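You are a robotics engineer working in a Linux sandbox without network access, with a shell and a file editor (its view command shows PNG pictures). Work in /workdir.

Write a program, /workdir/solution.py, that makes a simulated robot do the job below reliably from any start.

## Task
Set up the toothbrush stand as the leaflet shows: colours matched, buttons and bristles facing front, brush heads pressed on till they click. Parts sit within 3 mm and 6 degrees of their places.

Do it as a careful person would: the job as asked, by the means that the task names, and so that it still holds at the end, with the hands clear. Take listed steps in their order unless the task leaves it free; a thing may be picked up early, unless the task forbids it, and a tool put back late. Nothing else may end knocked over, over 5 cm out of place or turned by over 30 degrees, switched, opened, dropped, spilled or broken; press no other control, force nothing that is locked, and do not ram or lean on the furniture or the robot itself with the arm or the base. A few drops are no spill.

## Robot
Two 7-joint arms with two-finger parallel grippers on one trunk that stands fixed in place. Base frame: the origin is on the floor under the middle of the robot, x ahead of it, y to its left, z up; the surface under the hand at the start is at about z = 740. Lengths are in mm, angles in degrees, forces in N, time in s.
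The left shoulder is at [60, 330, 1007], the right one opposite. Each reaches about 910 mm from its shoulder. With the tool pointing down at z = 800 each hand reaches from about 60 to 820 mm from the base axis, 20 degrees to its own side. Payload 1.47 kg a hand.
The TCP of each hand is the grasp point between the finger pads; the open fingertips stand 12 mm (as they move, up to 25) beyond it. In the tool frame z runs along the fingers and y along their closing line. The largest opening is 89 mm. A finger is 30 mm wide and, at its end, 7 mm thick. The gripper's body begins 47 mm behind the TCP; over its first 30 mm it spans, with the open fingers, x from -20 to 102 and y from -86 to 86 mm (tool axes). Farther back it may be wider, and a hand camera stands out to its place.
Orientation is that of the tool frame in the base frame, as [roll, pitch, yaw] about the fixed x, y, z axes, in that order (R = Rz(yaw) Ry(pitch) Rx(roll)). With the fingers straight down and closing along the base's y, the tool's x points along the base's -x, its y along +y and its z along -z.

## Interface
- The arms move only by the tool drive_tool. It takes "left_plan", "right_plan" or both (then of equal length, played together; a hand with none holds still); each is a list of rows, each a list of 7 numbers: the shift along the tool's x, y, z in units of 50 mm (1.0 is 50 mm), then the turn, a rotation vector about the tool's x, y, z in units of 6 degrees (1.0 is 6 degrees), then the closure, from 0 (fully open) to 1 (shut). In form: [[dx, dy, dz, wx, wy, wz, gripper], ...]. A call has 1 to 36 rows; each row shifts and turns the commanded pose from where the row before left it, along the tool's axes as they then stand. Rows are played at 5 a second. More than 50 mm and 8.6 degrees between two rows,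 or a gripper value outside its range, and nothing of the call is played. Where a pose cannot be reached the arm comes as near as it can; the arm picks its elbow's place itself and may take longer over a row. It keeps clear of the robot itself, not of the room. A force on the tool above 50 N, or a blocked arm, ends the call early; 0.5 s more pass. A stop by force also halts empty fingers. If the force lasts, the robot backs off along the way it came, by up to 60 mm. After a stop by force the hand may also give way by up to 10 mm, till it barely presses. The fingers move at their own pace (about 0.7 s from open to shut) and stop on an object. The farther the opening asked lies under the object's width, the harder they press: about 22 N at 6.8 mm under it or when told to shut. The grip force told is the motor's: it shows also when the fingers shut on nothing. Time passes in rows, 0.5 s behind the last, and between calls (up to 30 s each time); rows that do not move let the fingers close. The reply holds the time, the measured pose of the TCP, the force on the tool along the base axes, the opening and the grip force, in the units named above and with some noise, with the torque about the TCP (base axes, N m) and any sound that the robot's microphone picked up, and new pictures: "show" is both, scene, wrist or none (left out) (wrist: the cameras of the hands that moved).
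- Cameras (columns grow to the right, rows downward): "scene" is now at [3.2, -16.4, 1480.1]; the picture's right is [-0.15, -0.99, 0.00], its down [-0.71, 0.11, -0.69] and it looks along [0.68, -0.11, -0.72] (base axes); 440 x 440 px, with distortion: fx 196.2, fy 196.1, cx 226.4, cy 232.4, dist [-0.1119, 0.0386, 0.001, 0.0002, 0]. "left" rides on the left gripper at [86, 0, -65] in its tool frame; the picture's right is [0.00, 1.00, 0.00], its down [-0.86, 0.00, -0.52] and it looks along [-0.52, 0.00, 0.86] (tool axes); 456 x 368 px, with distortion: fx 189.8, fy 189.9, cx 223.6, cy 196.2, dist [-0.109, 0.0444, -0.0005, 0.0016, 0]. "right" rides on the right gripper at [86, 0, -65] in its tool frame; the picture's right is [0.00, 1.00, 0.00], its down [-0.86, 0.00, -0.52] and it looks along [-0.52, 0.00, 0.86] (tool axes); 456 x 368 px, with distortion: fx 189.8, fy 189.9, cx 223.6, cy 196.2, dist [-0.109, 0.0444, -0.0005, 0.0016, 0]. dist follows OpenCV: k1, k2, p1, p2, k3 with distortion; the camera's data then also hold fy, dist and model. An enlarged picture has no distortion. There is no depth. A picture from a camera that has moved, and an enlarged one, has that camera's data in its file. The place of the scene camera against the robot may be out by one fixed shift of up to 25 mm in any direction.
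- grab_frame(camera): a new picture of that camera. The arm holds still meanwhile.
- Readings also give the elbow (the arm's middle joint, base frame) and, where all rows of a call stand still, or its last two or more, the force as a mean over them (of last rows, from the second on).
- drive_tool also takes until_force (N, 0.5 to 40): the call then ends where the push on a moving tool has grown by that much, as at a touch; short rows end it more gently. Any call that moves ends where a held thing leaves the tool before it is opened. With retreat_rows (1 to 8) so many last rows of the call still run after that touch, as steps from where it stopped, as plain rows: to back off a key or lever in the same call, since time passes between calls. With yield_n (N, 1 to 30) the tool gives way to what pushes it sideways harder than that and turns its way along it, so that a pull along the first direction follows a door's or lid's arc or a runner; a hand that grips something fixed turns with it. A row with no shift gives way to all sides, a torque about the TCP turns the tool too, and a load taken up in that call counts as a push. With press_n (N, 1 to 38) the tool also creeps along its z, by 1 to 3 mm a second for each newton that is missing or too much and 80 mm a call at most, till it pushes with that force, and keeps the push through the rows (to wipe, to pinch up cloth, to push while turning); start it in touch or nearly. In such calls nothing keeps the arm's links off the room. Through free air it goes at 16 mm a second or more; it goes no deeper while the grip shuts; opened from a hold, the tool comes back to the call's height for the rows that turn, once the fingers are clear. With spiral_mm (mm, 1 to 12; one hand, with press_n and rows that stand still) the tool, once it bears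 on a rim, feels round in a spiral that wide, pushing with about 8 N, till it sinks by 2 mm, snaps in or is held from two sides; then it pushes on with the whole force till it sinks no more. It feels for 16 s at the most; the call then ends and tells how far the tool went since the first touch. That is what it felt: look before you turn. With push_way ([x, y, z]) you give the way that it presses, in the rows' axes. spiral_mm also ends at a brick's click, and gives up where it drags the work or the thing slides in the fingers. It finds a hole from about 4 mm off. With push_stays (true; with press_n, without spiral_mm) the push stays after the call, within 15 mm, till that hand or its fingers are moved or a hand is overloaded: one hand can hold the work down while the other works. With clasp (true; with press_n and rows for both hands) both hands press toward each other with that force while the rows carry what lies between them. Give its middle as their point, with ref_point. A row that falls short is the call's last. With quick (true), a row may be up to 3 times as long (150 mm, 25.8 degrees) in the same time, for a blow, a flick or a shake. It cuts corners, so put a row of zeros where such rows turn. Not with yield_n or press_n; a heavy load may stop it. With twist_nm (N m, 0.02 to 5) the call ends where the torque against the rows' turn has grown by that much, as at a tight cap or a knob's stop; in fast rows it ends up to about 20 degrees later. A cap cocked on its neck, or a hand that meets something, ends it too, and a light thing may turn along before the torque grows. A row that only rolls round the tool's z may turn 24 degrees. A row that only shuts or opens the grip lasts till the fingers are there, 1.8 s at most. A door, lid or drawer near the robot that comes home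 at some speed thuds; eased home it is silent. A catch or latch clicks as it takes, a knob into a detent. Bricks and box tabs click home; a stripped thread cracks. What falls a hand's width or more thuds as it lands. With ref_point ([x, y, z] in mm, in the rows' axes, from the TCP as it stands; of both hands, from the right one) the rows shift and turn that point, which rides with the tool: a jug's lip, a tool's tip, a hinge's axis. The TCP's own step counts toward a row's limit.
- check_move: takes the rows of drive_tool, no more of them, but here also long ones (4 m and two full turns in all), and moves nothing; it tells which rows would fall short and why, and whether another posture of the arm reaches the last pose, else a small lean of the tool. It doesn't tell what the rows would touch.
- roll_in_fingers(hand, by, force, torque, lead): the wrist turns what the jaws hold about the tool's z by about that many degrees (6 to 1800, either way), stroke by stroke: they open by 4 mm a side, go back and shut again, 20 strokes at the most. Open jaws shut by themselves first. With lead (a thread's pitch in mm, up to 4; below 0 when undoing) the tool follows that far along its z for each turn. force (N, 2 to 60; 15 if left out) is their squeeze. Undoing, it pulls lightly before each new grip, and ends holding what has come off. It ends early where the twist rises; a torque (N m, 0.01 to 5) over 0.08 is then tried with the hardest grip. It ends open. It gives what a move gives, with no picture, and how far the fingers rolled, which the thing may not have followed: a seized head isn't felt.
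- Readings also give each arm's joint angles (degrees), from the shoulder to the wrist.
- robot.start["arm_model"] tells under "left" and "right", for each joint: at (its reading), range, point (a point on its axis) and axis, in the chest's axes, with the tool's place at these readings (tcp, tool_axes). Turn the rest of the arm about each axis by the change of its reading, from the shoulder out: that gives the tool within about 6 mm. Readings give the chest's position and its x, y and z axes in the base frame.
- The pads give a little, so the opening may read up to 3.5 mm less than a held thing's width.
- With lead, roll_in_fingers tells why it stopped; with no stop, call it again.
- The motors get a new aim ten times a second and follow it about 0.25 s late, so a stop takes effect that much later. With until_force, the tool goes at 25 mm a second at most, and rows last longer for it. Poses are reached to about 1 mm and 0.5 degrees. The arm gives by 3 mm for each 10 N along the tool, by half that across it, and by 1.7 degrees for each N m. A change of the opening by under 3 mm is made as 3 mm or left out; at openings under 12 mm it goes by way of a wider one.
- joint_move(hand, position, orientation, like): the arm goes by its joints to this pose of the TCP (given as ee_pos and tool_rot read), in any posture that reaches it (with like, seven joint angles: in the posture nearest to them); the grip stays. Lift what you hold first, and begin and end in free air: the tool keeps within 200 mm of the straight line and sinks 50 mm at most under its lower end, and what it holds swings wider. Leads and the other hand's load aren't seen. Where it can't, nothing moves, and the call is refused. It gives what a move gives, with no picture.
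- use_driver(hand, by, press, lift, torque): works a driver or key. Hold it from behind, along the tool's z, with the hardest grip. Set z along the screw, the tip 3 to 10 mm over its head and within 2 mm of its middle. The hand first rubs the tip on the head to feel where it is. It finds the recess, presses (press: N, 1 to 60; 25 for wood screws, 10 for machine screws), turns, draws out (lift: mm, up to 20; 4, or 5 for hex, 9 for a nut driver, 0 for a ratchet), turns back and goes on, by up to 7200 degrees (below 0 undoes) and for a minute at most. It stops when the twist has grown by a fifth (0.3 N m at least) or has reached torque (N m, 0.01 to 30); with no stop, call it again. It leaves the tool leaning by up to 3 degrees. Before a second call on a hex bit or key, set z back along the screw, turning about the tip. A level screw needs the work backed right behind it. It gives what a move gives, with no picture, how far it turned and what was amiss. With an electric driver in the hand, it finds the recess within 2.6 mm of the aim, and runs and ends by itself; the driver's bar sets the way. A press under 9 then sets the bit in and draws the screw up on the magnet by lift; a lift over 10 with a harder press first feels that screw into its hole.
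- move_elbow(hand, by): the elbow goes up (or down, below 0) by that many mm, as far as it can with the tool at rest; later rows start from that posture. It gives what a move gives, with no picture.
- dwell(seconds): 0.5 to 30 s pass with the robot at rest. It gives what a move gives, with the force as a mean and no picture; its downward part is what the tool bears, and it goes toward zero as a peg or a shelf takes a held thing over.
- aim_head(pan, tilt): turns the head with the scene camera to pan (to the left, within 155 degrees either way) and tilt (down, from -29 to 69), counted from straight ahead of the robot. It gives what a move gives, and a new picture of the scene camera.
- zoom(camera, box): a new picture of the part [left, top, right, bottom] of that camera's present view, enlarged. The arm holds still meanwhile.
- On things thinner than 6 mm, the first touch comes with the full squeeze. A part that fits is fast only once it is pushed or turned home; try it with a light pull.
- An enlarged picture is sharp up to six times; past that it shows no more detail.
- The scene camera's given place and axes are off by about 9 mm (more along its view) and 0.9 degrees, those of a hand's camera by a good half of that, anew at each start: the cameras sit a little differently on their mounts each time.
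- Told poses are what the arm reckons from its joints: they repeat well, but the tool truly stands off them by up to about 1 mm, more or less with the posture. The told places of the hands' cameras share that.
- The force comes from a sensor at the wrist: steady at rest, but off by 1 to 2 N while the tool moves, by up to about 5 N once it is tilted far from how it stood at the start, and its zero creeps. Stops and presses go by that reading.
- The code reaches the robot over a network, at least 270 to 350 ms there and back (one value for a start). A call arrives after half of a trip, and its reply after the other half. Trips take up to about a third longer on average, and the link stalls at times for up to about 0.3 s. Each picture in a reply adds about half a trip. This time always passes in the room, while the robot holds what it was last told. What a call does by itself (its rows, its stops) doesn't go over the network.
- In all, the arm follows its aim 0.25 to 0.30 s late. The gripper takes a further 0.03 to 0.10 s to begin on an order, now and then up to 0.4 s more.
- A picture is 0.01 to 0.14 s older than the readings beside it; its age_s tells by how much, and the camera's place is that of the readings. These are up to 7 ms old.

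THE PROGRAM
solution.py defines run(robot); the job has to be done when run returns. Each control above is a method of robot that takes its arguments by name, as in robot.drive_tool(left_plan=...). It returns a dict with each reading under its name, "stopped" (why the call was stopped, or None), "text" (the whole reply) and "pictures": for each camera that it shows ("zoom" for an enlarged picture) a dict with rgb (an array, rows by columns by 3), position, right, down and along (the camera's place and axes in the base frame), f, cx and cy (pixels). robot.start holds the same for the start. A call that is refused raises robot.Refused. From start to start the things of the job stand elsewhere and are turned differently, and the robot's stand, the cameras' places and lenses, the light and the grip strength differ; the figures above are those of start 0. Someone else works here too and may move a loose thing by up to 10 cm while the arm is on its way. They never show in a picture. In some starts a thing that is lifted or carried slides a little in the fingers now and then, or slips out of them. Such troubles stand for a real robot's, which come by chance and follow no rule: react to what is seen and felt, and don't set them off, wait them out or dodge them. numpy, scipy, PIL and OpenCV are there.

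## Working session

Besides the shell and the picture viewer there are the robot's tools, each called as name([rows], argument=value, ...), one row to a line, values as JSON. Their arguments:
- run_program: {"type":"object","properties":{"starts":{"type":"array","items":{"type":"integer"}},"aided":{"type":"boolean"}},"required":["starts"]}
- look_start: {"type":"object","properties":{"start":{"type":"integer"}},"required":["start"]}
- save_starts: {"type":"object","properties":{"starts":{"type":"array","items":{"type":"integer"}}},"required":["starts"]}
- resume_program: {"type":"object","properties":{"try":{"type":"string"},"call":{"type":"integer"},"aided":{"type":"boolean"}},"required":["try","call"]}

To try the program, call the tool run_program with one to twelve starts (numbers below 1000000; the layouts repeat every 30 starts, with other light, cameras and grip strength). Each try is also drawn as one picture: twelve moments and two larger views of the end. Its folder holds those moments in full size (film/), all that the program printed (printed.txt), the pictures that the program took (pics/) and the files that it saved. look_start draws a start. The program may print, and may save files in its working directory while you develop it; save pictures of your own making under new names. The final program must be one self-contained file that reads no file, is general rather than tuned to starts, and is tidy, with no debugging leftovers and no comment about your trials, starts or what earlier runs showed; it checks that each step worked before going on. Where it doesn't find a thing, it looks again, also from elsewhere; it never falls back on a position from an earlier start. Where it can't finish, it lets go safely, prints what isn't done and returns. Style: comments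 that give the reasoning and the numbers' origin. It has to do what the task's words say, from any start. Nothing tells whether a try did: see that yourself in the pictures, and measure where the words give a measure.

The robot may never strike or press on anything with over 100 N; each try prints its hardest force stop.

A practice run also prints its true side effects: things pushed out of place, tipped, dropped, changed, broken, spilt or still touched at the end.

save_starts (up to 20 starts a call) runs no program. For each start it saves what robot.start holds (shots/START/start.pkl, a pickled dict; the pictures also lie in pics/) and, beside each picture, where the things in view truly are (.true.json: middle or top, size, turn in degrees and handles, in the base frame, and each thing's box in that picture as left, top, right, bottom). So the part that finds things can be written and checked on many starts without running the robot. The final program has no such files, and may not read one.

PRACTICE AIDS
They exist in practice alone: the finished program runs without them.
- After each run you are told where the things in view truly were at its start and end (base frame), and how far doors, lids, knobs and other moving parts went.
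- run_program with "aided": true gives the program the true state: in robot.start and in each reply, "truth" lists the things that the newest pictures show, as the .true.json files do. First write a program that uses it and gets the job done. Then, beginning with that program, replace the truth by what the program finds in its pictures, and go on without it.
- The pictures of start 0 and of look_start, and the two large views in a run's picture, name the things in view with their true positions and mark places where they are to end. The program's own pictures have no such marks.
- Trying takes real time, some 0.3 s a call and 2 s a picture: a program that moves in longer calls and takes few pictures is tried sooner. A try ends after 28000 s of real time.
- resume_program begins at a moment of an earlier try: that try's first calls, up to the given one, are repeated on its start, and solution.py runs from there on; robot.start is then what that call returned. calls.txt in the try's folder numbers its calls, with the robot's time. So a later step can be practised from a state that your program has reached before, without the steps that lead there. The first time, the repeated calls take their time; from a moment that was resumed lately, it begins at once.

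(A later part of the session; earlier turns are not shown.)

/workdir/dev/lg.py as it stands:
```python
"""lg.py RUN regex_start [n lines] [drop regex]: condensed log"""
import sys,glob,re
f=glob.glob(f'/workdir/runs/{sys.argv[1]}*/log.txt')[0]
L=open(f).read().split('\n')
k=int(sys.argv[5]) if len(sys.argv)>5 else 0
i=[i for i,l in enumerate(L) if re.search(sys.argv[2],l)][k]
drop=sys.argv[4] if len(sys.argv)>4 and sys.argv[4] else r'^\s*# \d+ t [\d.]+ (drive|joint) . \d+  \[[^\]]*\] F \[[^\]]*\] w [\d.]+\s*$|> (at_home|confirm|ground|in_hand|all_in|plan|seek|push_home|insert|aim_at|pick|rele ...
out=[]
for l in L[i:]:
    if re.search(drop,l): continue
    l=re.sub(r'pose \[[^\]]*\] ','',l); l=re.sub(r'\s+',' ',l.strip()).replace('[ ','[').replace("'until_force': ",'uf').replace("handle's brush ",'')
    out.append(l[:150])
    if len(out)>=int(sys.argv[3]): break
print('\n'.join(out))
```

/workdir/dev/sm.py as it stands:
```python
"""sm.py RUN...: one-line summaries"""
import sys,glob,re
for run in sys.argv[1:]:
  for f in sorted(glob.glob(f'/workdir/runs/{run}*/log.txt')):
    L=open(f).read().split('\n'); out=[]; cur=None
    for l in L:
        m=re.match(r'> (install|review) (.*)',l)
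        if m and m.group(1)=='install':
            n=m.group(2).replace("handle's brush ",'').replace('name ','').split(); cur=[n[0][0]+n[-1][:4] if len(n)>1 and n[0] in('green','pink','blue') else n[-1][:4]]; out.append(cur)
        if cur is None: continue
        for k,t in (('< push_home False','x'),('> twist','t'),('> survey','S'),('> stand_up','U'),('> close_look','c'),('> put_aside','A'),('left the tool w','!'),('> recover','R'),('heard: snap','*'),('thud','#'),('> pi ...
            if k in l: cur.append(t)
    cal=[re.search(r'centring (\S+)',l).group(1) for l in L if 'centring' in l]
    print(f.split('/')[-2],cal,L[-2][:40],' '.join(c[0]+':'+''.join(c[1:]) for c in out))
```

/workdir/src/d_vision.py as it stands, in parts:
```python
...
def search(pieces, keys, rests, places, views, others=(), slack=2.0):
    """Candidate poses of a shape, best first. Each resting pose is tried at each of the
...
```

run_program(starts=[0,1,2,4,5,6,7,8,9,10,11,13], aided=true)

```text
start 0: the program ran to its end; ended at 901 s after 489 calls; force stops 0; side effects: ts hood2 on the floor; picture: runs/019_start0/film.png
truly, at the start (base frame, mm): toothbrush handle middle [674.0, 262.0, 821.0], turned -114.0 degrees; name ring middle [475.0, 178.0, 754.0], turned -89.0 degrees; bristle hood middle [509.0, 267.0, 756.0], turned 112.0 degrees; toothbrush handle middle [675.0, 182.0, 821.0], turned -74.0 degrees; name ring middle [473.0, 338.0, 754.0], turned -89.0 degrees; bristle hood middle [565.0, 157.0, 756.0], turned 101.0 degrees; toothbrush handle middle [673.0, 342.0, 821.0], turned -59.0 degrees; name ring middle [474.0, 258.0, 754.0], turned -89.0 degrees; bristle hood middle [535.0, 339.0, 756.0], turned -89.0 degrees; drip pan middle [484.0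, -325.0, 751.0], turned -90.0 degrees; mint paste tube middle [637.0, -288.0, 806.0], turned -144.0 degrees; sand timer middle [575.0, -256.0, 787.0], turned -84.0 degrees; rinsing beaker middle [635.0, -395.0, 782.0], turned -90.0 degrees; click-on brush head middle [601.0, 341.0, 780.0], turned -89.0 degrees; click-on brush head middle [602.0, 261.0, 780.0], turned -89.0 degrees; click-on brush head middle [603.0, 181.0, 780.0], turned -89.0 degrees
truly, at the end (base frame, mm): toothbrush handle middle [576.0, 37.0, 840.0], turned -90.0 degrees; name ring middle [576.0, 37.0, 896.0], turned -104.0 degrees; bristle hood middle [508.0, 268.0, 756.0], turned 112.0 degrees; toothbrush handle middle [576.0, -35.0, 840.0], turned -90.0 degrees; name ring middle [576.0, -36.0, 896.0], turned -119.0 degrees; bristle hood middle [564.0, 158.0, 756.0], turned 101.0 degrees; toothbrush handle middle [576.0, -107.0, 840.0], turned -90.0 degrees; name ring middle [576.0, -107.0, 896.0], turned -119.0 degrees; bristle hood middle [526.0, -545.0, 9.0], turned 152.0 degrees; drip pan middle [566.0, -35.0, 753.0], turned -89.0 degrees; mint paste tube middle [640.0, 51.0, 826.0], turned -90.0 degrees; sand timer middle [641.0, -8.0, 806.0], turned -69.0 degrees; rinsing beaker middle [640.0, -88.0, 819.0], turned -60.0 degrees; click-on brush head middle [574.0, 37.0, 934.0], turned -90.0 degrees; click-on brush head middle [574.0, -107.0, 934.0], turned -91.0 degrees; click-on brush head middle [574.0, -35.0, 934.0], turned -90.0 degrees
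RuntimeError('too many surveys')

start 1: the program ran to its end; ended at 959 s after 520 calls; force stops 0; side effects: none; picture: runs/019_start1/film.png
truly, at the start (base frame, mm): toothbrush handle middle [565.0, 262.0, 821.0], turned -110.0 degrees; name ring middle [372.0, 166.0, 754.0], turned -85.0 degrees; bristle hood middle [438.0, 278.0, 756.0], turned -146.0 degrees; toothbrush handle middle [572.0, 183.0, 821.0], turned -70.0 degrees; name ring middle [359.0, 326.0, 754.0], turned -85.0 degrees; bristle hood middle [460.0, 172.0, 756.0], turned 51.0 degrees; toothbrush handle middle [559.0, 342.0, 821.0], turned -55.0 degrees; name ring middle [366.0, 246.0, 754.0], turned -85.0 degrees; bristle hood middle [421.0, 331.0, 756.0], turned -85.0 degrees; drip pan middle [357.0, -338.0, 751.0], turned -83.0 degrees; mint paste tube middle [464.0, -236.0, 806.0], turned 63.0 degrees; sand timer middle [465.0, -329.0, 787.0], turned -169.0 degrees; rinsing beaker middle [515.0, -391.0, 782.0], turned -83.0 degrees; click-on brush head middle [487.0, 336.0, 780.0], turned -85.0 degrees; click-on brush head middle [493.0, 256.0, 780.0], turned -85.0 degrees; click-on brush head middle [500.0, 177.0, 780.0], turned -85.0 degrees
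truly, at the end (base frame, mm): toothbrush handle middle [476.0, 37.0, 840.0], turned -91.0 degrees; name ring middle [476.0, 37.0, 895.0], turned -104.0 degrees; bristle hood middle [472.0, 38.0, 961.0], turned -90.0 degrees; toothbrush handle middle [476.0, -35.0, 840.0], turned -90.0 degrees; name ring middle [476.0, -35.0, 895.0], turned -134.0 degrees; bristle hood middle [472.0, -34.0, 960.0], turned 89.0 degrees; toothbrush handle middle [476.0, -107.0, 840.0], turned -90.0 degrees; name ring middle [476.0, -106.0, 896.0], turned -116.0 degrees; bristle hood middle [472.0, -106.0, 961.0], turned -89.0 degrees; drip pan middle [466.0, -35.0, 753.0], turned -90.0 degrees; mint paste tube middle [540.0, 51.0, 826.0], turned -90.0 degrees; sand timer middle [541.0, -9.0, 806.0], turned -139.0 degrees; rinsing beaker middle [540.0, -89.0, 819.0], turned -53.0 degrees; click-on brush head middle [474.0, 37.0, 934.0], turned -91.0 degrees; click-on brush head middle [474.0, -35.0, 934.0], turned -91.0 degrees; click-on brush head middle [474.0, -107.0, 934.0], turned -90.0 degrees
The toothbrush stand is set up.

start 2: the program ran to its end; ended at 1313 s after 850 calls; force stops 0; side effects: none; picture: runs/019_start2/film.png
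truly, at the start (base frame, mm): toothbrush handle middle [576.0, 258.0, 821.0], turned -116.0 degrees; name ring middle [375.0, 181.0, 754.0], turned -91.0 degrees; bristle hood middle [471.0, 224.0, 756.0], turned 76.0 degrees; toothbrush handle middle [575.0, 178.0, 821.0], turned -76.0 degrees; name ring middle [377.0, 341.0, 754.0], turned -91.0 degrees; bristle hood middle [465.0, 167.0, 756.0], turned -13.0 degrees; toothbrush handle middle [577.0, 338.0, 821.0], turned -61.0 degrees; name ring middle [376.0, 261.0, 754.0], turned -91.0 degrees; bristle hood middle [439.0, 340.0, 756.0], turned -91.0 degrees; drip pan middle [373.0, -317.0, 751.0], turned -93.0 degrees; mint paste tube middle [477.0, -242.0, 806.0], turned -131.0 degrees; sand timer middle [449.0, -355.0, 787.0], turned 63.0 degrees; rinsing beaker middle [520.0, -395.0, 782.0], turned -93.0 degrees; click-on brush head middle [505.0, 339.0, 780.0], turned -91.0 degrees; click-on brush head middle [504.0, 259.0, 780.0], turned -91.0 degrees; click-on brush head middle [503.0, 179.0, 780.0], turned -91.0 degrees
truly, at the end (base frame, mm): toothbrush handle middle [476.0, 37.0, 840.0], turned -90.0 degrees; name ring middle [476.0, 37.0, 896.0], turned -105.0 degrees; bristle hood middle [472.0, 37.0, 961.0], turned 90.0 degrees; toothbrush handle middle [476.0, -35.0, 840.0], turned -91.0 degrees; name ring middle [475.0, -35.0, 896.0], turned -135.0 degrees; bristle hood middle [472.0, -35.0, 961.0], turned -91.0 degrees; toothbrush handle middle [476.0, -107.0, 840.0], turned -89.0 degrees; name ring middle [476.0, -107.0, 896.0], turned -120.0 degrees; bristle hood middle [473.0, -107.0, 961.0], turned -90.0 degrees; drip pan middle [466.0, -34.0, 753.0], turned -90.0 degrees; mint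 paste tube middle [540.0, 51.0, 826.0], turned -90.0 degrees; sand timer middle [541.0, -9.0, 806.0], turned 108.0 degrees; rinsing beaker middle [540.0, -89.0, 819.0], turned -63.0 degrees; click-on brush head middle [474.0, 37.0, 934.0], turned -90.0 degrees; click-on brush head middle [474.0, -107.0, 934.0], turned -90.0 degrees; click-on brush head middle [474.0, -35.0, 934.0], turned -90.0 degrees
RuntimeError('too many calls')

start 4: the program ran to its end; ended at 884 s after 507 calls; force stops 0; side effects: none; picture: runs/019_start4/film.png
truly, at the start (base frame, mm): toothbrush handle middle [515.0, 255.0, 821.0], turned -115.0 degrees; name ring middle [315.0, 175.0, 754.0], turned -90.0 degrees; bristle hood middle [476.0, 282.0, 756.0], turned -2.0 degrees; toothbrush handle middle [515.0, 175.0, 821.0], turned -75.0 degrees; name ring middle [315.0, 335.0, 754.0], turned -90.0 degrees; bristle hood middle [396.0, 144.0, 756.0], turned -55.0 degrees; toothbrush handle middle [515.0, 335.0, 821.0], turned -60.0 degrees; name ring middle [315.0, 255.0, 754.0], turned -90.0 degrees; bristle hood middle [377.0, 335.0, 756.0], turned -90.0 degrees; drip pan middle [334.0, -325.0, 751.0], turned -90.0 degrees; mint paste tube middle [485.0, -245.0, 806.0], turned -90.0 degrees; sand timer middle [425.0, -297.0, 787.0], turned 152.0 degrees; rinsing beaker middle [485.0, -395.0, 782.0], turned -90.0 degrees; click-on brush head middle [443.0, 335.0, 780.0], turned -90.0 degrees; click-on brush head middle [443.0, 255.0, 780.0], turned -90.0 degrees; click-on brush head middle [443.0, 175.0, 780.0], turned -90.0 degrees
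truly, at the end (base frame, mm): toothbrush handle middle [427.0, 37.0, 840.0], turned -90.0 degrees; name ring middle [427.0, 36.0, 895.0], turned -104.0 degrees; bristle hood middle [423.0, 38.0, 961.0], turned -91.0 degrees; toothbrush handle middle [427.0, -35.0, 840.0], turned -90.0 degrees; bristle hood middle [423.0, -35.0, 961.0], turned -88.0 degrees; toothbrush handle middle [427.0, -107.0, 840.0], turned -90.0 degrees; bristle hood middle [423.0, -107.0, 961.0], turned -89.0 degrees; drip pan middle [415.0, -34.0, 753.0], turned -90.0 degrees; mint paste tube middle [491.0, 52.0, 826.0], turned -90.0 degrees; sand timer middle [490.0, -9.0, 806.0], turned -178.0 degrees; rinsing beaker middle [491.0, -88.0, 819.0], turned -45.0 degrees; click-on brush head middle [424.0, 37.0, 934.0], turned -91.0 degrees; click-on brush head middle [425.0, -107.0, 934.0], turned -91.0 degrees; click-on brush head middle [425.0, -35.0, 934.0], turned -91.0 degrees; brush extras tray middle [415.0, -325.0, 748.0], turned -90.0 degrees; brush parts tray middle [413.0, 258.0, 749.0], turned -90.0 degrees
The toothbrush stand is set up.

start 5: the program ran to its end; ended at 720 s after 413 calls; force stops 0; side effects: none; picture: runs/019_start5/film.png
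truly, at the start (base frame, mm): toothbrush handle middle [615.0, 355.0, 821.0], turned -115.0 degrees; name ring middle [415.0, 275.0, 754.0], turned -90.0 degrees; bristle hood middle [478.0, 395.0, 756.0], turned 113.0 degrees; toothbrush handle middle [615.0, 275.0, 821.0], turned -75.0 degrees; name ring middle [415.0, 435.0, 754.0], turned -90.0 degrees; bristle hood middle [477.0, 275.0, 756.0], turned -90.0 degrees; toothbrush handle middle [615.0, 435.0, 821.0], turned -60.0 degrees; name ring middle [415.0, 355.0, 754.0], turned -90.0 degrees; bristle hood middle [477.0, 435.0, 756.0], turned -90.0 degrees; drip pan middle [424.0, -234.0, 751.0], turned -83.0 degrees; mint paste tube middle [564.0, -137.0, 806.0], turned -83.0 degrees; sand timer middle [503.0, -211.0, 787.0], turned 98.0 degrees; rinsing beaker middle [558.0, -270.0, 782.0], turned 96.0 degrees; click-on brush head middle [543.0, 435.0, 780.0], turned -90.0 degrees; click-on brush head middle [543.0, 355.0, 780.0], turned -90.0 degrees; click-on brush head middle [543.0, 275.0, 780.0], turned -90.0 degrees
truly, at the end (base frame, mm): toothbrush handle middle [526.0, 137.0, 840.0], turned -90.0 degrees; name ring middle [415.0, 275.0, 754.0], turned -90.0 degrees; bristle hood middle [478.0, 395.0, 756.0], turned 113.0 degrees; toothbrush handle middle [526.0, 66.0, 840.0], turned -89.0 degrees; name ring middle [415.0, 435.0, 754.0], turned -90.0 degrees; bristle hood middle [477.0, 275.0, 756.0], turned -90.0 degrees; toothbrush handle middle [526.0, -6.0, 840.0], turned -89.0 degrees; name ring middle [415.0, 355.0, 754.0], turned -90.0 degrees; bristle hood middle [477.0, 435.0, 756.0], turned -90.0 degrees; drip pan middle [427.0, -171.0, 755.0], turned -88.0 degrees; mint paste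 tube middle [590.0, 152.0, 826.0], turned -89.0 degrees; sand timer middle [590.0, 92.0, 806.0], turned 128.0 degrees; rinsing beaker middle [590.0, 12.0, 819.0], turned 126.0 degrees; click-on brush head middle [543.0, 435.0, 780.0], turned -90.0 degrees; click-on brush head middle [543.0, 355.0, 780.0], turned -90.0 degrees; click-on brush head middle [543.0, 275.0, 780.0], turned -90.0 degrees
RuntimeError('too many surveys')

start 6: the program ran to its end; ended at 948 s after 553 calls; force stops 0; side effects: none; picture: runs/019_start6/film.png
truly, at the start (base frame, mm): toothbrush handle middle [615.0, 355.0, 821.0], turned -115.0 degrees; name ring middle [415.0, 275.0, 754.0], turned -90.0 degrees; bristle hood middle [540.0, 399.0, 756.0], turned 104.0 degrees; toothbrush handle middle [615.0, 275.0, 821.0], turned -75.0 degrees; name ring middle [415.0, 435.0, 754.0], turned -90.0 degrees; bristle hood middle [491.0, 274.0, 756.0], turned -131.0 degrees; toothbrush handle middle [615.0, 435.0, 821.0], turned -60.0 degrees; name ring middle [415.0, 355.0, 754.0], turned -90.0 degrees; bristle hood middle [477.0, 435.0, 756.0], turned -90.0 degrees; drip pan middle [430.0, -214.0, 751.0], turned -96.0 degrees; mint paste tube middle [589.0, -152.0, 806.0], turned -96.0 degrees; sand timer middle [524.0, -166.0, 787.0], turned 97.0 degrees; rinsing beaker middle [523.0, -283.0, 782.0], turned 17.0 degrees; click-on brush head middle [543.0, 435.0, 780.0], turned -90.0 degrees; click-on brush head middle [543.0, 355.0, 780.0], turned -90.0 degrees; click-on brush head middle [543.0, 275.0, 780.0], turned -90.0 degrees
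truly, at the end (base frame, mm): toothbrush handle middle [526.0, 137.0, 840.0], turned -90.0 degrees; name ring middle [526.0, 137.0, 895.0], turned -105.0 degrees; bristle hood middle [523.0, 137.0, 961.0], turned 91.0 degrees; toothbrush handle middle [527.0, 65.0, 840.0], turned -89.0 degrees; name ring middle [526.0, 65.0, 896.0], turned -136.0 degrees; bristle hood middle [523.0, 65.0, 962.0], turned -90.0 degrees; toothbrush handle middle [527.0, -8.0, 840.0], turned -90.0 degrees; name ring middle [527.0, -8.0, 896.0], turned -135.0 degrees; bristle hood middle [523.0, -8.0, 961.0], turned -89.0 degrees; drip pan middle [516.0, 65.0, 753.0], turned -90.0 degrees; mint paste tube middle [590.0, 151.0, 826.0], turned -90.0 degrees; sand timer middle [591.0, 91.0, 806.0], turned 112.0 degrees; rinsing beaker middle [592.0, 11.0, 819.0], turned 47.0 degrees; click-on brush head middle [525.0, 65.0, 935.0], turned -90.0 degrees; click-on brush head middle [525.0, -8.0, 934.0], turned -90.0 degrees; click-on brush head middle [524.0, 137.0, 934.0], turned -89.0 degrees
The toothbrush stand is set up.

start 7: the program ran to its end; ended at 937 s after 535 calls; force stops 0; side effects: none; picture: runs/019_start7/film.png
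truly, at the start (base frame, mm): toothbrush handle middle [565.0, 405.0, 821.0], turned -115.0 degrees; name ring middle [365.0, 325.0, 754.0], turned -90.0 degrees; bristle hood middle [502.0, 363.0, 756.0], turned -78.0 degrees; toothbrush handle middle [565.0, 325.0, 821.0], turned -75.0 degrees; name ring middle [365.0, 485.0, 754.0], turned -90.0 degrees; bristle hood middle [524.0, 293.0, 756.0], turned 57.0 degrees; toothbrush handle middle [565.0, 485.0, 821.0], turned -60.0 degrees; name ring middle [365.0, 405.0, 754.0], turned -90.0 degrees; bristle hood middle [427.0, 485.0, 756.0], turned -90.0 degrees; drip pan middle [382.0, -178.0, 751.0], turned -89.0 degrees; mint paste tube middle [532.0, -96.0, 806.0], turned -89.0 degrees; sand timer middle [533.0, -171.0, 787.0], turned -89.0 degrees; rinsing beaker middle [534.0, -246.0, 782.0], turned -89.0 degrees; click-on brush head middle [493.0, 485.0, 780.0], turned -90.0 degrees; click-on brush head middle [493.0, 405.0, 780.0], turned -90.0 degrees; click-on brush head middle [493.0, 325.0, 780.0], turned -90.0 degrees
truly, at the end (base frame, mm): toothbrush handle middle [476.0, 187.0, 840.0], turned -90.0 degrees; name ring middle [476.0, 187.0, 895.0], turned -108.0 degrees; bristle hood middle [472.0, 188.0, 961.0], turned -89.0 degrees; toothbrush handle middle [476.0, 115.0, 840.0], turned -89.0 degrees; name ring middle [476.0, 115.0, 895.0], turned -150.0 degrees; bristle hood middle [472.0, 115.0, 961.0], turned 91.0 degrees; toothbrush handle middle [476.0, 43.0, 840.0], turned -90.0 degrees; name ring middle [476.0, 42.0, 896.0], turned -134.0 degrees; bristle hood middle [473.0, 43.0, 961.0], turned -90.0 degrees; drip pan middle [466.0, 115.0, 753.0], turned -90.0 degrees; mint paste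 tube middle [540.0, 201.0, 826.0], turned -90.0 degrees; sand timer middle [540.0, 141.0, 806.0], turned -59.0 degrees; rinsing beaker middle [540.0, 61.0, 819.0], turned -57.0 degrees; click-on brush head middle [474.0, 187.0, 934.0], turned -90.0 degrees; click-on brush head middle [474.0, 115.0, 934.0], turned -90.0 degrees; click-on brush head middle [474.0, 43.0, 934.0], turned -90.0 degrees
The toothbrush stand is set up.

start 8: the program ran to its end; ended at 954 s after 540 calls; force stops 0; side effects: none; picture: runs/019_start8/film.png
truly, at the start (base frame, mm): toothbrush handle middle [565.0, 305.0, 821.0], turned -115.0 degrees; name ring middle [365.0, 225.0, 754.0], turned -90.0 degrees; bristle hood middle [500.0, 265.0, 756.0], turned -14.0 degrees; toothbrush handle middle [565.0, 225.0, 821.0], turned -75.0 degrees; name ring middle [365.0, 385.0, 754.0], turned -90.0 degrees; bristle hood middle [427.0, 225.0, 756.0], turned -90.0 degrees; toothbrush handle middle [565.0, 385.0, 821.0], turned -60.0 degrees; name ring middle [365.0, 305.0, 754.0], turned -90.0 degrees; bristle hood middle [427.0, 385.0, 756.0], turned -90.0 degrees; drip pan middle [360.0, -272.0, 751.0], turned -93.0 degrees; mint paste tube middle [537.0, -227.0, 806.0], turned 152.0 degrees; sand timer middle [469.0, -236.0, 787.0], turned 109.0 degrees; rinsing beaker middle [449.0, -319.0, 782.0], turned -13.0 degrees; click-on brush head middle [493.0, 385.0, 780.0], turned -90.0 degrees; click-on brush head middle [493.0, 305.0, 780.0], turned -90.0 degrees; click-on brush head middle [493.0, 225.0, 780.0], turned -90.0 degrees
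truly, at the end (base frame, mm): toothbrush handle middle [476.0, 87.0, 840.0], turned -90.0 degrees; name ring middle [476.0, 88.0, 895.0], turned -105.0 degrees; bristle hood middle [473.0, 87.0, 961.0], turned -90.0 degrees; toothbrush handle middle [476.0, 15.0, 840.0], turned -90.0 degrees; name ring middle [476.0, 15.0, 895.0], turned -132.0 degrees; bristle hood middle [473.0, 15.0, 961.0], turned -90.0 degrees; toothbrush handle middle [476.0, -57.0, 840.0], turned -89.0 degrees; name ring middle [476.0, -57.0, 896.0], turned -135.0 degrees; bristle hood middle [472.0, -57.0, 961.0], turned -88.0 degrees; drip pan middle [466.0, 14.0, 753.0], turned -90.0 degrees; mint paste tube middle [540.0, 101.0, 826.0], turned -90.0 degrees; sand timer middle [540.0, 41.0, 806.0], turned 139.0 degrees; rinsing beaker middle [541.0, -39.0, 819.0], turned 16.0 degrees; click-on brush head middle [474.0, 88.0, 934.0], turned -91.0 degrees; click-on brush head middle [474.0, -57.0, 934.0], turned -91.0 degrees; click-on brush head middle [474.0, 15.0, 934.0], turned -91.0 degrees
The toothbrush stand is set up.

start 9: the program ran to its end; ended at 846 s after 488 calls; force stops 0; side effects: none; picture: runs/019_start9/film.png
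truly, at the start (base frame, mm): toothbrush handle middle [565.0, 305.0, 821.0], turned -115.0 degrees; name ring middle [365.0, 225.0, 754.0], turned -90.0 degrees; bristle hood middle [437.0, 270.0, 756.0], turned 66.0 degrees; toothbrush handle middle [565.0, 225.0, 821.0], turned -75.0 degrees; name ring middle [365.0, 385.0, 754.0], turned -90.0 degrees; bristle hood middle [447.0, 204.0, 756.0], turned -171.0 degrees; toothbrush handle middle [565.0, 385.0, 821.0], turned -60.0 degrees; name ring middle [365.0, 305.0, 754.0], turned -90.0 degrees; bristle hood middle [427.0, 385.0, 756.0], turned -90.0 degrees; drip pan middle [384.0, -275.0, 751.0], turned -90.0 degrees; mint paste tube middle [504.0, -201.0, 806.0], turned -16.0 degrees; sand timer middle [535.0, -270.0, 787.0], turned -90.0 degrees; rinsing beaker middle [478.0, -275.0, 782.0], turned 80.0 degrees; click-on brush head middle [493.0, 385.0, 780.0], turned -90.0 degrees; click-on brush head middle [493.0, 305.0, 780.0], turned -90.0 degrees; click-on brush head middle [493.0, 225.0, 780.0], turned -90.0 degrees
truly, at the end (base frame, mm): toothbrush handle middle [476.0, 87.0, 840.0], turned -91.0 degrees; name ring middle [476.0, 87.0, 896.0], turned -105.0 degrees; bristle hood middle [472.0, 87.0, 961.0], turned 91.0 degrees; toothbrush handle middle [476.0, 15.0, 840.0], turned -90.0 degrees; name ring middle [476.0, 15.0, 896.0], turned -136.0 degrees; bristle hood middle [472.0, 15.0, 961.0], turned 91.0 degrees; toothbrush handle middle [476.0, -57.0, 840.0], turned -90.0 degrees; name ring middle [476.0, -57.0, 896.0], turned -137.0 degrees; bristle hood middle [472.0, -57.0, 961.0], turned -88.0 degrees; drip pan middle [466.0, 15.0, 753.0], turned -90.0 degrees; mint paste tube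 middle [540.0, 102.0, 826.0], turned -90.0 degrees; sand timer middle [541.0, 42.0, 806.0], turned -30.0 degrees; rinsing beaker middle [541.0, -38.0, 819.0], turned 110.0 degrees; click-on brush head middle [474.0, 87.0, 934.0], turned -91.0 degrees; click-on brush head middle [474.0, -57.0, 934.0], turned -91.0 degrees; click-on brush head middle [474.0, 15.0, 934.0], turned -91.0 degrees
The toothbrush stand is set up.

start 10: the program ran to its end; ended at 1171 s after 647 calls; force stops 0; side effects: none; picture: runs/019_start10/film.png
truly, at the start (base frame, mm): toothbrush handle middle [615.0, 205.0, 821.0], turned -115.0 degrees; name ring middle [415.0, 125.0, 754.0], turned -90.0 degrees; bristle hood middle [541.0, 165.0, 756.0], turned -68.0 degrees; toothbrush handle middle [615.0, 125.0, 821.0], turned -75.0 degrees; name ring middle [415.0, 285.0, 754.0], turned -90.0 degrees; bristle hood middle [477.0, 125.0, 756.0], turned -90.0 degrees; toothbrush handle middle [615.0, 285.0, 821.0], turned -60.0 degrees; name ring middle [415.0, 205.0, 754.0], turned -90.0 degrees; bristle hood middle [477.0, 285.0, 756.0], turned -90.0 degrees; drip pan middle [400.0, -373.0, 751.0], turned -87.0 degrees; mint paste tube middle [509.0, -284.0, 806.0], turned -134.0 degrees; sand timer middle [481.0, -366.0, 787.0], turned 30.0 degrees; rinsing beaker middle [555.0, -435.0, 782.0], turned -87.0 degrees; click-on brush head middle [543.0, 285.0, 780.0], turned -90.0 degrees; click-on brush head middle [543.0, 205.0, 780.0], turned -90.0 degrees; click-on brush head middle [543.0, 125.0, 780.0], turned -90.0 degrees
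truly, at the end (base frame, mm): toothbrush handle middle [526.0, -13.0, 840.0], turned -91.0 degrees; name ring middle [527.0, -13.0, 896.0], turned -106.0 degrees; bristle hood middle [650.0, 169.0, 752.0], turned -170.0 degrees; toothbrush handle middle [527.0, -85.0, 840.0], turned -90.0 degrees; name ring middle [526.0, -85.0, 895.0], turned -120.0 degrees; bristle hood middle [523.0, -85.0, 961.0], turned -91.0 degrees; toothbrush handle middle [526.0, -156.0, 840.0], turned -91.0 degrees; name ring middle [526.0, -156.0, 896.0], turned -133.0 degrees; bristle hood middle [522.0, -156.0, 960.0], turned -90.0 degrees; drip pan middle [516.0, -84.0, 753.0], turned -90.0 degrees; mint paste tube middle [591.0, 2.0, 826.0], turned -90.0 degrees; sand timer middle [590.0, -59.0, 806.0], turned 60.0 degrees; rinsing beaker middle [590.0, -139.0, 819.0], turned -57.0 degrees; click-on brush head middle [524.0, -13.0, 934.0], turned -91.0 degrees; click-on brush head middle [525.0, -85.0, 934.0], turned -91.0 degrees; click-on brush head middle [524.0, -156.0, 934.0], turned -90.0 degrees
RuntimeError('too many surveys')

start 11: the program ran to its end; ended at 1380 s after 850 calls; force stops 43, the hardest at 77 N; side effects: none; picture: runs/019_start11/film.png
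truly, at the start (base frame, mm): toothbrush handle middle [515.0, 355.0, 821.0], turned -115.0 degrees; name ring middle [315.0, 275.0, 754.0], turned -90.0 degrees; bristle hood middle [359.0, 371.0, 756.0], turned 42.0 degrees; toothbrush handle middle [515.0, 275.0, 821.0], turned -75.0 degrees; name ring middle [315.0, 435.0, 754.0], turned -90.0 degrees; bristle hood middle [400.0, 268.0, 756.0], turned 59.0 degrees; toothbrush handle middle [515.0, 435.0, 821.0], turned -60.0 degrees; name ring middle [315.0, 355.0, 754.0], turned -90.0 degrees; bristle hood middle [377.0, 435.0, 756.0], turned -90.0 degrees; drip pan middle [310.0, -218.0, 751.0], turned -94.0 degrees; mint paste tube middle [412.0, -147.0, 806.0], turned -117.0 degrees; sand timer middle [461.0, -224.0, 787.0], turned -94.0 degrees; rinsing beaker middle [401.0, -289.0, 782.0], turned -64.0 degrees; click-on brush head middle [443.0, 435.0, 780.0], turned -90.0 degrees; click-on brush head middle [443.0, 355.0, 780.0], turned -90.0 degrees; click-on brush head middle [443.0, 275.0, 780.0], turned -90.0 degrees
truly, at the end (base frame, mm): toothbrush handle middle [426.0, 138.0, 840.0], turned -91.0 degrees; name ring middle [426.0, 137.0, 895.0], turned -105.0 degrees; bristle hood middle [422.0, 137.0, 960.0], turned -90.0 degrees; toothbrush handle middle [426.0, 66.0, 840.0], turned -90.0 degrees; name ring middle [426.0, 66.0, 896.0], turned -153.0 degrees; bristle hood middle [422.0, 66.0, 961.0], turned 92.0 degrees; toothbrush handle middle [325.0, 12.0, 817.0], turned -88.0 degrees; name ring middle [325.0, 12.0, 872.0], turned -117.0 degrees; bristle hood middle [321.0, 11.0, 937.0], turned -73.0 degrees; drip pan middle [417.0, 65.0, 753.0], turned -90.0 degrees; mint paste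 tube middle [491.0, 151.0, 826.0], turned -90.0 degrees; sand timer middle [491.0, 91.0, 806.0], turned -64.0 degrees; rinsing beaker middle [490.0, 11.0, 819.0], turned -34.0 degrees; click-on brush head middle [424.0, 138.0, 934.0], turned -90.0 degrees; click-on brush head middle [424.0, 66.0, 934.0], turned -90.0 degrees; click-on brush head middle [323.0, 12.0, 911.0], turned -72.0 degrees
RuntimeError('too many calls')

start 13: the program ran to its end; ended at 1516 s after 850 calls; force stops 0; side effects: none; picture: runs/019_start13/film.png
truly, at the start (base frame, mm): toothbrush handle middle [615.0, 255.0, 821.0], turned -115.0 degrees; name ring middle [415.0, 175.0, 754.0], turned -90.0 degrees; bristle hood middle [505.0, 252.0, 756.0], turned -11.0 degrees; toothbrush handle middle [615.0, 175.0, 821.0], turned -75.0 degrees; name ring middle [415.0, 335.0, 754.0], turned -90.0 degrees; bristle hood middle [477.0, 175.0, 756.0], turned -90.0 degrees; toothbrush handle middle [615.0, 335.0, 821.0], turned -60.0 degrees; name ring middle [415.0, 255.0, 754.0], turned -90.0 degrees; bristle hood middle [477.0, 335.0, 756.0], turned -90.0 degrees; drip pan middle [434.0, -325.0, 751.0], turned -90.0 degrees; mint paste tube middle [596.0, -292.0, 806.0], turned 104.0 degrees; sand timer middle [553.0, -393.0, 787.0], turned -54.0 degrees; rinsing beaker middle [520.0, -274.0, 782.0], turned -88.0 degrees; click-on brush head middle [543.0, 335.0, 780.0], turned -90.0 degrees; click-on brush head middle [543.0, 255.0, 780.0], turned -90.0 degrees; click-on brush head middle [543.0, 175.0, 780.0], turned -90.0 degrees
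truly, at the end (base frame, mm): toothbrush handle middle [526.0, 37.0, 840.0], turned -90.0 degrees; name ring middle [526.0, 38.0, 896.0], turned -102.0 degrees; bristle hood middle [523.0, 37.0, 961.0], turned -89.0 degrees; toothbrush handle middle [526.0, -35.0, 840.0], turned -91.0 degrees; name ring middle [526.0, -36.0, 895.0], turned -137.0 degrees; bristle hood middle [522.0, -36.0, 960.0], turned -90.0 degrees; toothbrush handle middle [526.0, -107.0, 840.0], turned -88.0 degrees; name ring middle [525.0, -106.0, 896.0], turned -116.0 degrees; bristle hood middle [522.0, -107.0, 961.0], turned -90.0 degrees; drip pan middle [516.0, -35.0, 753.0], turned -90.0 degrees; mint paste tube middle [590.0, 51.0, 826.0], turned -90.0 degrees; sand timer middle [590.0, -8.0, 806.0], turned 159.0 degrees; rinsing beaker middle [591.0, -88.0, 819.0], turned -77.0 degrees; click-on brush head middle [524.0, -35.0, 934.0], turned -90.0 degrees; click-on brush head middle [524.0, -107.0, 934.0], turned -90.0 degrees; click-on brush head middle [524.0, 37.0, 934.0], turned -90.0 degrees
RuntimeError('too many calls')
```

```bash
cd /workdir
cd dev; python3 sm.py 019 | cut -c1-420
```

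```text
019_start0 ['0.37', '0.24'] cpu 58.143093047 t 899.8 pan:p tube:p time:p beak:p ghand:p phand:p bhand:p gring:Sp pring:UpRSp bring:RSp ghead:p*t phead:p*t bhead:~p*t ghood:p#RSSSSSSS
019_start1 ['0.65', '0.47'] cpu 63.013489971 t 959.2 pan:p~ tube:p time:p beak:p ghand:p phand:p bhand:p gring:p pring:SSURSSp bring:p ghead:p*t phead:p*t bhead:~p*t ghood:p phood:~p bhood:p~R~~
019_start10 ['0.48', '0.58'] cpu 87.915502955 t 1171.3 pan:pxxxxx tube:~p time:p beak:p ghand:p phand:p bhand:pRSp gring:SRSpx pring:URSp bring:p ghead:p*t phead:p*t bhead:~p*t ghood:p phood:p bhood:~RSRSRSRSRSRSR
019_start11 ['0.06', '0.21'] cpu 85.433597945 t 1379.7 pan:p tube:p time:p beak:p ghand:p phand:p bhand:ppt gring:p pring:S~Spxx bring:p ghead:p*t phead:p*t bhead:p*t ghood:px~ phood:px bhood:RSp~ gring:pxxxxxxxxxxRARRRRRRR gring:RRRRRRRR gring:RRRRRRRR ghand:RRRRRRRR ghand:RRRRRRRR ghand:RR
019_start13 ['0.47', '0.20'] cpu 109.418515205 t 1515.4 pan:p tube:~p time:SSSUpUpUpcRS~p beak:RSp ghand:Sp phand:p bhand:p gring:RSp pring:p bring:p ghead:p*t phead:p*t bhead:p*t ghood:p phood:p bhood:p~ gring:pxxxxxx gring:SRSSURURURURURURUR bring:URURURURURURURUR gring:URURURURURURURUR bring:URURURURURURURUR gring:URURURURURURURUR bring:URURURURURURURUR
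019_start2 ['0.11', '0.08'] cpu 93.210443583 t 1313.1 pan:p~ tube:p time:p beak:p ghand:p phand:p bhand:ppt gring:Sp pring:URSSp bring:p ghead:p*t phead:p*t bhead:p*t ghood:p~ phood:p bhood:p tube:ptpppppppppppp gring:RSSURURURURURURUR gring:URURURURURURURUR gring:URURURURURURURUR tube:ptp gring:URURURUR
019_start4 ['1.14', '0.25'] cpu 60.955546502 t 884.0 pan:px~ tube:p time:p beak:p ghand:p phand:p bhand:p gring:p pring:p bring:p ghead:p*t phead:p*t bhead:p*t ghood:~p phood:~RSp bhood:p~R~~
019_start5 ['-0.01', '-0.15'] cpu 56.518613054 t 719.8 pan:pRSpRSpRSpRSpRSpRSpRSpR tube:p time:p beak:p ghand:pRSp phand:p bhand:p gring:RSRS
019_start6 ['-0.02', '-0.23'] cpu 63.099380343 t 948.1 pan:px tube:p time:p beak:p ghand:px phand:p bhand:ppt gring:p pring:SRUpRSSp bring:p ghead:p*t phead:~p*t bhead:p*t ghood:p phood:p bhood:~pxR~~
019_start7 ['0.16', '0.30'] cpu 62.323644595 t 936.4 pan:p tube:p time:p beak:RSp ghand:p phand:pRSp bhand:ppt gring:p pring:p bring:p ghead:p*t~ phead:p*t bhead:p*t ghood:p phood:p bhood:p~R~~
019_start8 ['0.30', '0.40'] cpu 62.754043834 t 953.9 pan:pRS~p tube:p time:p beak:p ghand:p phand:p bhand:ppt gring:Sp pring:p bring:p ghead:p*t phead:p*t bhead:p*t ghood:p~ phood:p bhood:pR~~
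019_start9 ['0.20', '0.92'] cpu 59.233982905 t 845.4 pan:p~ tube:p time:p beak:p ghand:p phand:p bhand:~p gring:p pring:p bring:p ghead:~p*t phead:p*t bhead:p*t ghood:~px phood:p bhood:px~R~~
```

```bash
cd /workdir/dev; python3 lg.py 019_start5 'install drip' 26 '^\s*(> (at_home|confirm|ground|in_hand|all_in|plan|seek|push_home|insert|aim_at|pick|release|approach)|< (all_in|approach True|pick|aim_at|push_home True))'; echo; python3 lg.py 019_start8 'install drip' 12; echo;  python3 lg.py 019_start10 'install drip' 30
```

```text
> install drip pan
< at_home False off seat [-90.43 -302.05 -2.02 0. 0. 7.82] | off home [-90.43 -302.05 -2.02 0. 0. 7.82]
< plan (right,[-17.5 -0. 27.5 -0. 180. -0. ],[497.28 64.18 746.3 -0. 0. 0.09])
# 65 t 137.3 drive r 29 [387.9 -239.2 945.8] F [-0.2 -0.1 0.5] w 32.4
view 19 call 66
# 68 t 140.4 drive r 6 [387.8 -239.5 801. ] F [-0.1 0. 0.3] w 32.4
view 20 call 69
fit [-1.2 -0.54 -0.48 0. 0.01 -0.99] 0.83
< confirm True yaw 6.9 mine-true [1.07 -2.41 -0.19] dyaw -0.1 tilt 0
< ground None yaw 6.9 mine-true [0.92 -2.44 -0.01] dyaw -0.1 tilt 0
# 70 t 142.1 drive r 1 [386.5 -239.7 796.3] F [-0.3 -0.3 0.3] w 32.4
# 71 t 144.4 drive r 7 {uf4} [386.1 -238.9 771.7] F [-0.2 -0.2 0.4] w 32.4
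# 72 t 145.8 drive r 2 [386.1 -238.9 771.7] F [0.1 -0.1 0.5] w 18.0
# 74 t 148.2 drive r 10 [395.7 -76.3 794.6] F [0.1 -0.5 0.5] w 0.0 stopped in row 6 (right hand): the held thing left the tool
PRINT drip pan: the held thing left the tool
> recover
# 75 t 149.6 drive r 2 [395.5 -75.9 794.7] F [-0.3 -0.4 0.4] w 16.1
# 76 t 152.7 drive r 11 [395.2 -77.3 946.2] F [-0.4 -0.5 0.2] w 16.1
# 77 t 153.8 drive l 1 [349.5 451.2 1091. ] F [-0.4 -0.1 0.1] w 88.8
> find drip pan
> survey -90.00 -140.72 0
# 79 t 156.1 drive r 5 [421. -70.1 1014.8] F [-0.2 0. 0.4] w 16.1
view 21 call 80
# 82 t 160.7 drive r 14 [441.8 -61. 1014.5] F [-0.2 0. 0.5] w 16.1
view 22 call 83
# 85 t 165.4 drive r 14 [450.4 -81.4 1014.5] F [-0.2 -0.2 0.6] w 16.1

> install drip pan
< at_home False off seat [-105.15 -286.05 -4.28 -0.01 0. -3.08] | off home [-105.15 -286.05 -4.28 -0.01 0. -3.08]
view 19 call 64
view 20 call 67
fit [9.03 0.07 2.62 0. 0. 0.48] 0.56
< confirm True yaw -2.6 mine-true [-3.2 -28.69 0.6 ] dyaw -0.6 tilt 0
< approach False
view 21 call 71
fit [0.44 0.12 2.57 0. -0. 0.68] 0.55
< confirm True yaw -2.6 mine-true [-2.2 -26.93 2.58] dyaw -0.6 tilt 0
# 73 t 132.3 drive r 7 {uf4} [332.5 -267.6 782.4] F [-0.2 -0.6 1.9] w 31.6 stopped in row 6
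PRINT drip pan: the fingers met something

> install drip pan
< at_home False off seat [-114.78 -288.26 -5.58 -0. 0. 3.13] | off home [-114.78 -288.26 -5.58 -0. 0. 3.13]
view 19 call 66
view 20 call 69
fit [-0.42 -0.73 3.31 0. 0. -0.31] 0.96
< confirm True yaw 2.9 mine-true [-0.45 1.2 0.01] dyaw -0.1 tilt 0
# 71 t 135.4 drive r 6 {uf4} [360.7 -374.9 771.9] F [-0.4 -0.1 -0.1] w 31.9
view 21 call 75
fit [0.27 0.09 0.17 0.2 0.36 -0.05] 0.93
< in_hand None held [16.31 -0.15 29.84 -179.28 0.16 -13.42] mine-true [-0.91 0.23 0.33] dyaw 0.4 tilt 0
fit [-0.32 -0.53 -0. 0. -0. -0.02] 0.04
# 79 t 152.3 drive r 36 {uf4.0} [446.4 -83.9 773.4] F [-0.8 0. 1.6] w 18.0
# 80 t 156.4 drive r 30 {uf4.0} [460.5 -83.6 773.4] F [0.7 0. 2.5] w 18.0 stopped in row 16
# 81 t 159.8 drive r 16 {uf4.0} [469.9 -84.2 773.5] F [-0.2 0. 0.9] w 18.0 stopped in row 12
# 82 t 161.1 drive r 6 {uf4.0} [470.2 -84.1 773.5] F [-0.1 -0.3 0.4] w 18.0 stopped in row 2
< push_home False
view 22 call 84
fit [0.1 0.1 -0.02 0.21 -0.06 -0.04] 0.93
< in_hand None held [16.41 -0.25 29.88 -179.09 0.07 -13.31] mine-true [-0.77 0.8 0.12] dyaw 0.4 tilt 0
fit [0.1 -0.42 0. 0. 0. -0.01] 0.05
# 88 t 169.9 drive r 36 {uf4.0} [413.4 -83.8 772.9] F [-0.9 0.2 -0.6] w 18.0 stopped in row 7
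# 89 t 171.6 drive r 36 {uf4.0} [413.5 -84. 773.1] F [-0.7 0.1 -0.7] w 18.0 stopped in row 4
< push_home False
# 94 t 179.3 drive r 36 {uf4.0} [417.2 -83.7 775.1] F [-0.8 -0.2 -1. ] w 18.0 stopped in row 12
# 95 t 181.0 drive r 36 {uf4.0} [417.3 -83.9 775.3] F [-0.2 0.1 -2. ] w 18.0 stopped in row 4
< push_home False
# 100 t 188.1 drive r 36 {uf4.0} [413.5 -83.9 772.8] F [-1.2 0.3 -0.6] w 18.0 stopped in row 7
# 101 t 189.8 drive r 36 {uf4.0} [413.5 -84.1 772.7] F [-1.1 0. -0.9] w 18.0 stopped in row 4
< push_home False
# 106 t 197.3 drive r 36 {uf4.0} [417.2 -83.7 773.7] F [-0.4 -0.1 -0.4] w 18.0 stopped in row 10
```

```bash
cd /workdir/dev; grep -h "PRINT" ../runs/019_*/log.txt | sed 's/^ *PRINT //' | cut -c1-110 | sort | uniq -c | sort -rn | head -30; grep -n "left the tool\|thud" ../runs/019_*/log.txt | cut -c9-190 | head -20
```

```text
     50 green name ring: it lies where no grip has room
     24 blue name ring: it lies where no grip has room
      8 drip pan: the fingers met something
      8 blue hood: it is no longer where it was
      6 The toothbrush stand is set up.
      5 green name ring: stopped in row 4 (left hand): the force on the tool passed its limit at 57 N (the readings ar
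      4 green name ring: stopped in row 4 (left hand): the force on the tool passed its limit at 56 N (the readings ar
      4 green name ring: it is no longer where it was
      4 green handle: stopped in row 4 (left hand): the force on the tool passed its limit at 57 N (the readings are f
      3 pink name ring: it is no longer where it was
      3 green name ring: stopped in row 4 (left hand): the force on the tool passed its limit at 64 N (the readings ar
      3 green name ring: stopped in row 4 (left hand): the force on the tool passed its limit at 55 N (the readings ar
      3 green handle: stopped in row 4 (left hand): the force on the tool passed its limit at 58 N (the readings are f
      2 pink name ring: the fingers closed on something else
      2 green name ring: it has been moved
      2 green handle: stopped in row 4 (left hand): the force on the tool passed its limit at 73 N (the readings are f
      2 green handle: stopped in row 4 (left hand): the force on the tool passed its limit at 64 N (the readings are f
      2 beaker: it is no longer where it was
      1 sand timer: it is no longer where it was
      1 pink name ring: it has been moved
      1 pink hood: it is no longer where it was
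      1 pink handle: the held thing left the tool
      1 green name ring: stopped in row 4 (left hand): the force on the tool passed its limit at 77 N (the readings ar
      1 green name ring: stopped in row 4 (left hand): the force on the tool passed its limit at 76 N (the readings ar
      1 green name ring: stopped in row 4 (left hand): the force on the tool passed its limit at 75 N (the readings ar
      1 green name ring: stopped in row 4 (left hand): the force on the tool passed its limit at 70 N (the readings ar
      1 green name ring: stopped in row 4 (left hand): the force on the tool passed its limit at 69 N (the readings ar
      1 green name ring: stopped in row 4 (left hand): the force on the tool passed its limit at 67 N (the readings ar
      1 green name ring: stopped in row 4 (left hand): the force on the tool passed its limit at 61 N (the readings ar
      1 green name ring: stopped in row 14 (left hand): the force on the tool passed its limit at 58 N (the readings a
019_start0/log.txt:996:  # 419 t 768.8 drive l 22  [ 524.7 -105.  1014.3] F [-0.2 -0.1 -0.2] w 0.0 stopped in row 20 (left hand): the held thing left the tool heard: thud, thud
019_start0/log.txt:997:  PRINT green hood: the held thing left the tool
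019_start10/log.txt:513:  # 240 t 436.0 drive l 9  [573.6 102.3 907.4] F [-1.3 -0.6 -0.3] w 0.0 stopped in row 5 (left hand): the held thing left the tool 
019_start10/log.txt:514:  PRINT blue handle: the held thing left the tool
019_start5/log.txt:121:  # 74 t 148.2 drive r 10  [395.7 -76.3 794.6] F [ 0.1 -0.5  0.5] w 0.0 stopped in row 6 (right hand): the held thing left the tool 
019_start5/log.txt:122:  PRINT drip pan: the held thing left the tool
019_start5/log.txt:630:  # 294 t 515.7 drive l 23  [579.4 436.1 943.6] F [-0.5  0.5  0. ] w 0.0 stopped in row 5 (left hand): the held thing left the tool 
019_start5/log.txt:631:  PRINT green handle: the held thing left the tool
019_start7/log.txt:420:  # 201 t 364.9 drive l 17  [536.  324.5 943.8] F [-0.3  0.3 -0.2] w 0.0 stopped in row 4 (left hand): the held thing left the tool 
019_start7/log.txt:421:  PRINT pink handle: the held thing left the tool
```

```bash
cd /workdir/dev; python3 lg.py 019_start0 'install green name' 32 | grep -v "^fit\|^view"; echo; python3 lg.py 019_start1 'install pink name' 26 | grep -v "^fit\|^view"; grep -n "seek.*name" -A1 ../runs/019_start1/log.txt | head -14 | cut -c1-200
```

```text
> install green name ring
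< at_home False off seat [-97.27 366.62 -143.83 0.06 -0.01 -0.78] | off home [-101.34 365.5 -144.03 -0. 0.01 -0.14]
> survey -90.00 293.50 0
< confirm True yaw 0.0 mine-true [0.54 2.13 -1.41] dyaw -1.0 tilt 0
< confirm False yaw 0.0 mine-true [-0.58 5.53 -9.48] dyaw -1.0 tilt 0
< confirm True yaw 0.0 mine-true [0.41 1.86 -0.12] dyaw -1.0 tilt 0
< confirm True yaw 2.1 mine-true [0.02 1.17 0.74] dyaw 1.1 tilt 0
< confirm True yaw 1.9 mine-true [0.46 1.13 -0.04] dyaw 0.9 tilt 0
< confirm True yaw -1.2 mine-true [-0.41 1.14 0.83] dyaw -2.2 tilt 0
< confirm True yaw -179.4 mine-true [-0.36 1.8 -0.29] dyaw 179.6 tilt 0
< confirm True yaw 10.2 mine-true [-0.4 1.43 -0.35] dyaw 179.2 tilt 0
< confirm True yaw 22.0 mine-true [-0.13 1.62 -0.69] dyaw 180.0 tilt 0
< seek False yaw 0.0 mine-true [-0.58 5.53 -9.48] dyaw -1.0 tilt 0
< seek True yaw 150.6 mine-true [0.7 3.98 -4.12] dyaw 149.6 tilt 0
< approach False cpu 1.7
< confirm True yaw 0.0 mine-true [-0.22 1.62 -0.61] dyaw -1.0 tilt 0
# 233 t 420.4 drive l 5 {uf4} [471.4 259. 775.6] F [-0.3 0. 0. ] w 33.2

> install pink name ring
> find pink name ring
> survey -10.00 290.00 0
< confirm True yaw -0.0 mine-true [-0.49 1.05 1.28] dyaw -5.0 tilt 0
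< confirm True yaw 5.3 mine-true [-0.92 0.59 0.7 ] dyaw 0.3 tilt 0
< confirm True yaw 4.7 mine-true [-0.17 1.41 1.07] dyaw -0.3 tilt 0
< confirm True yaw 3.3 mine-true [-0.61 0.93 1.14] dyaw -1.7 tilt 0
< confirm True yaw -174.5 mine-true [-0.57 0.4 0.09] dyaw -179.5 tilt 0
< confirm True yaw 141.0 mine-true [-0.83 1.38 0.14] dyaw -0.0 tilt 0
< confirm True yaw 123.8 mine-true [-0.09 0.77 -0.08] dyaw 179.8 tilt 0
< seek False
> survey -10 290 0
58:  > seek green name ring
59-  < seek True pose [364.82 246.56 749.51   0.     0.    -0.  ] yaw -0.0 mine-true [-1.18  0.56 -1.99] dyaw -5.0 tilt 0 
60:  > seek pink name ring
61-  < seek False  
62:  > seek blue name ring
63-  < seek True pose [371.36 166.89 751.31  -0.    -0.    -0.  ] yaw -0.0 mine-true [-0.64  0.89 -0.19] dyaw -5.0 tilt 0 
--
95:  > seek pink name ring
96-  < seek False  
--
583:      > seek pink name ring
584-      < seek False  
--
613:      > seek pink name ring
```

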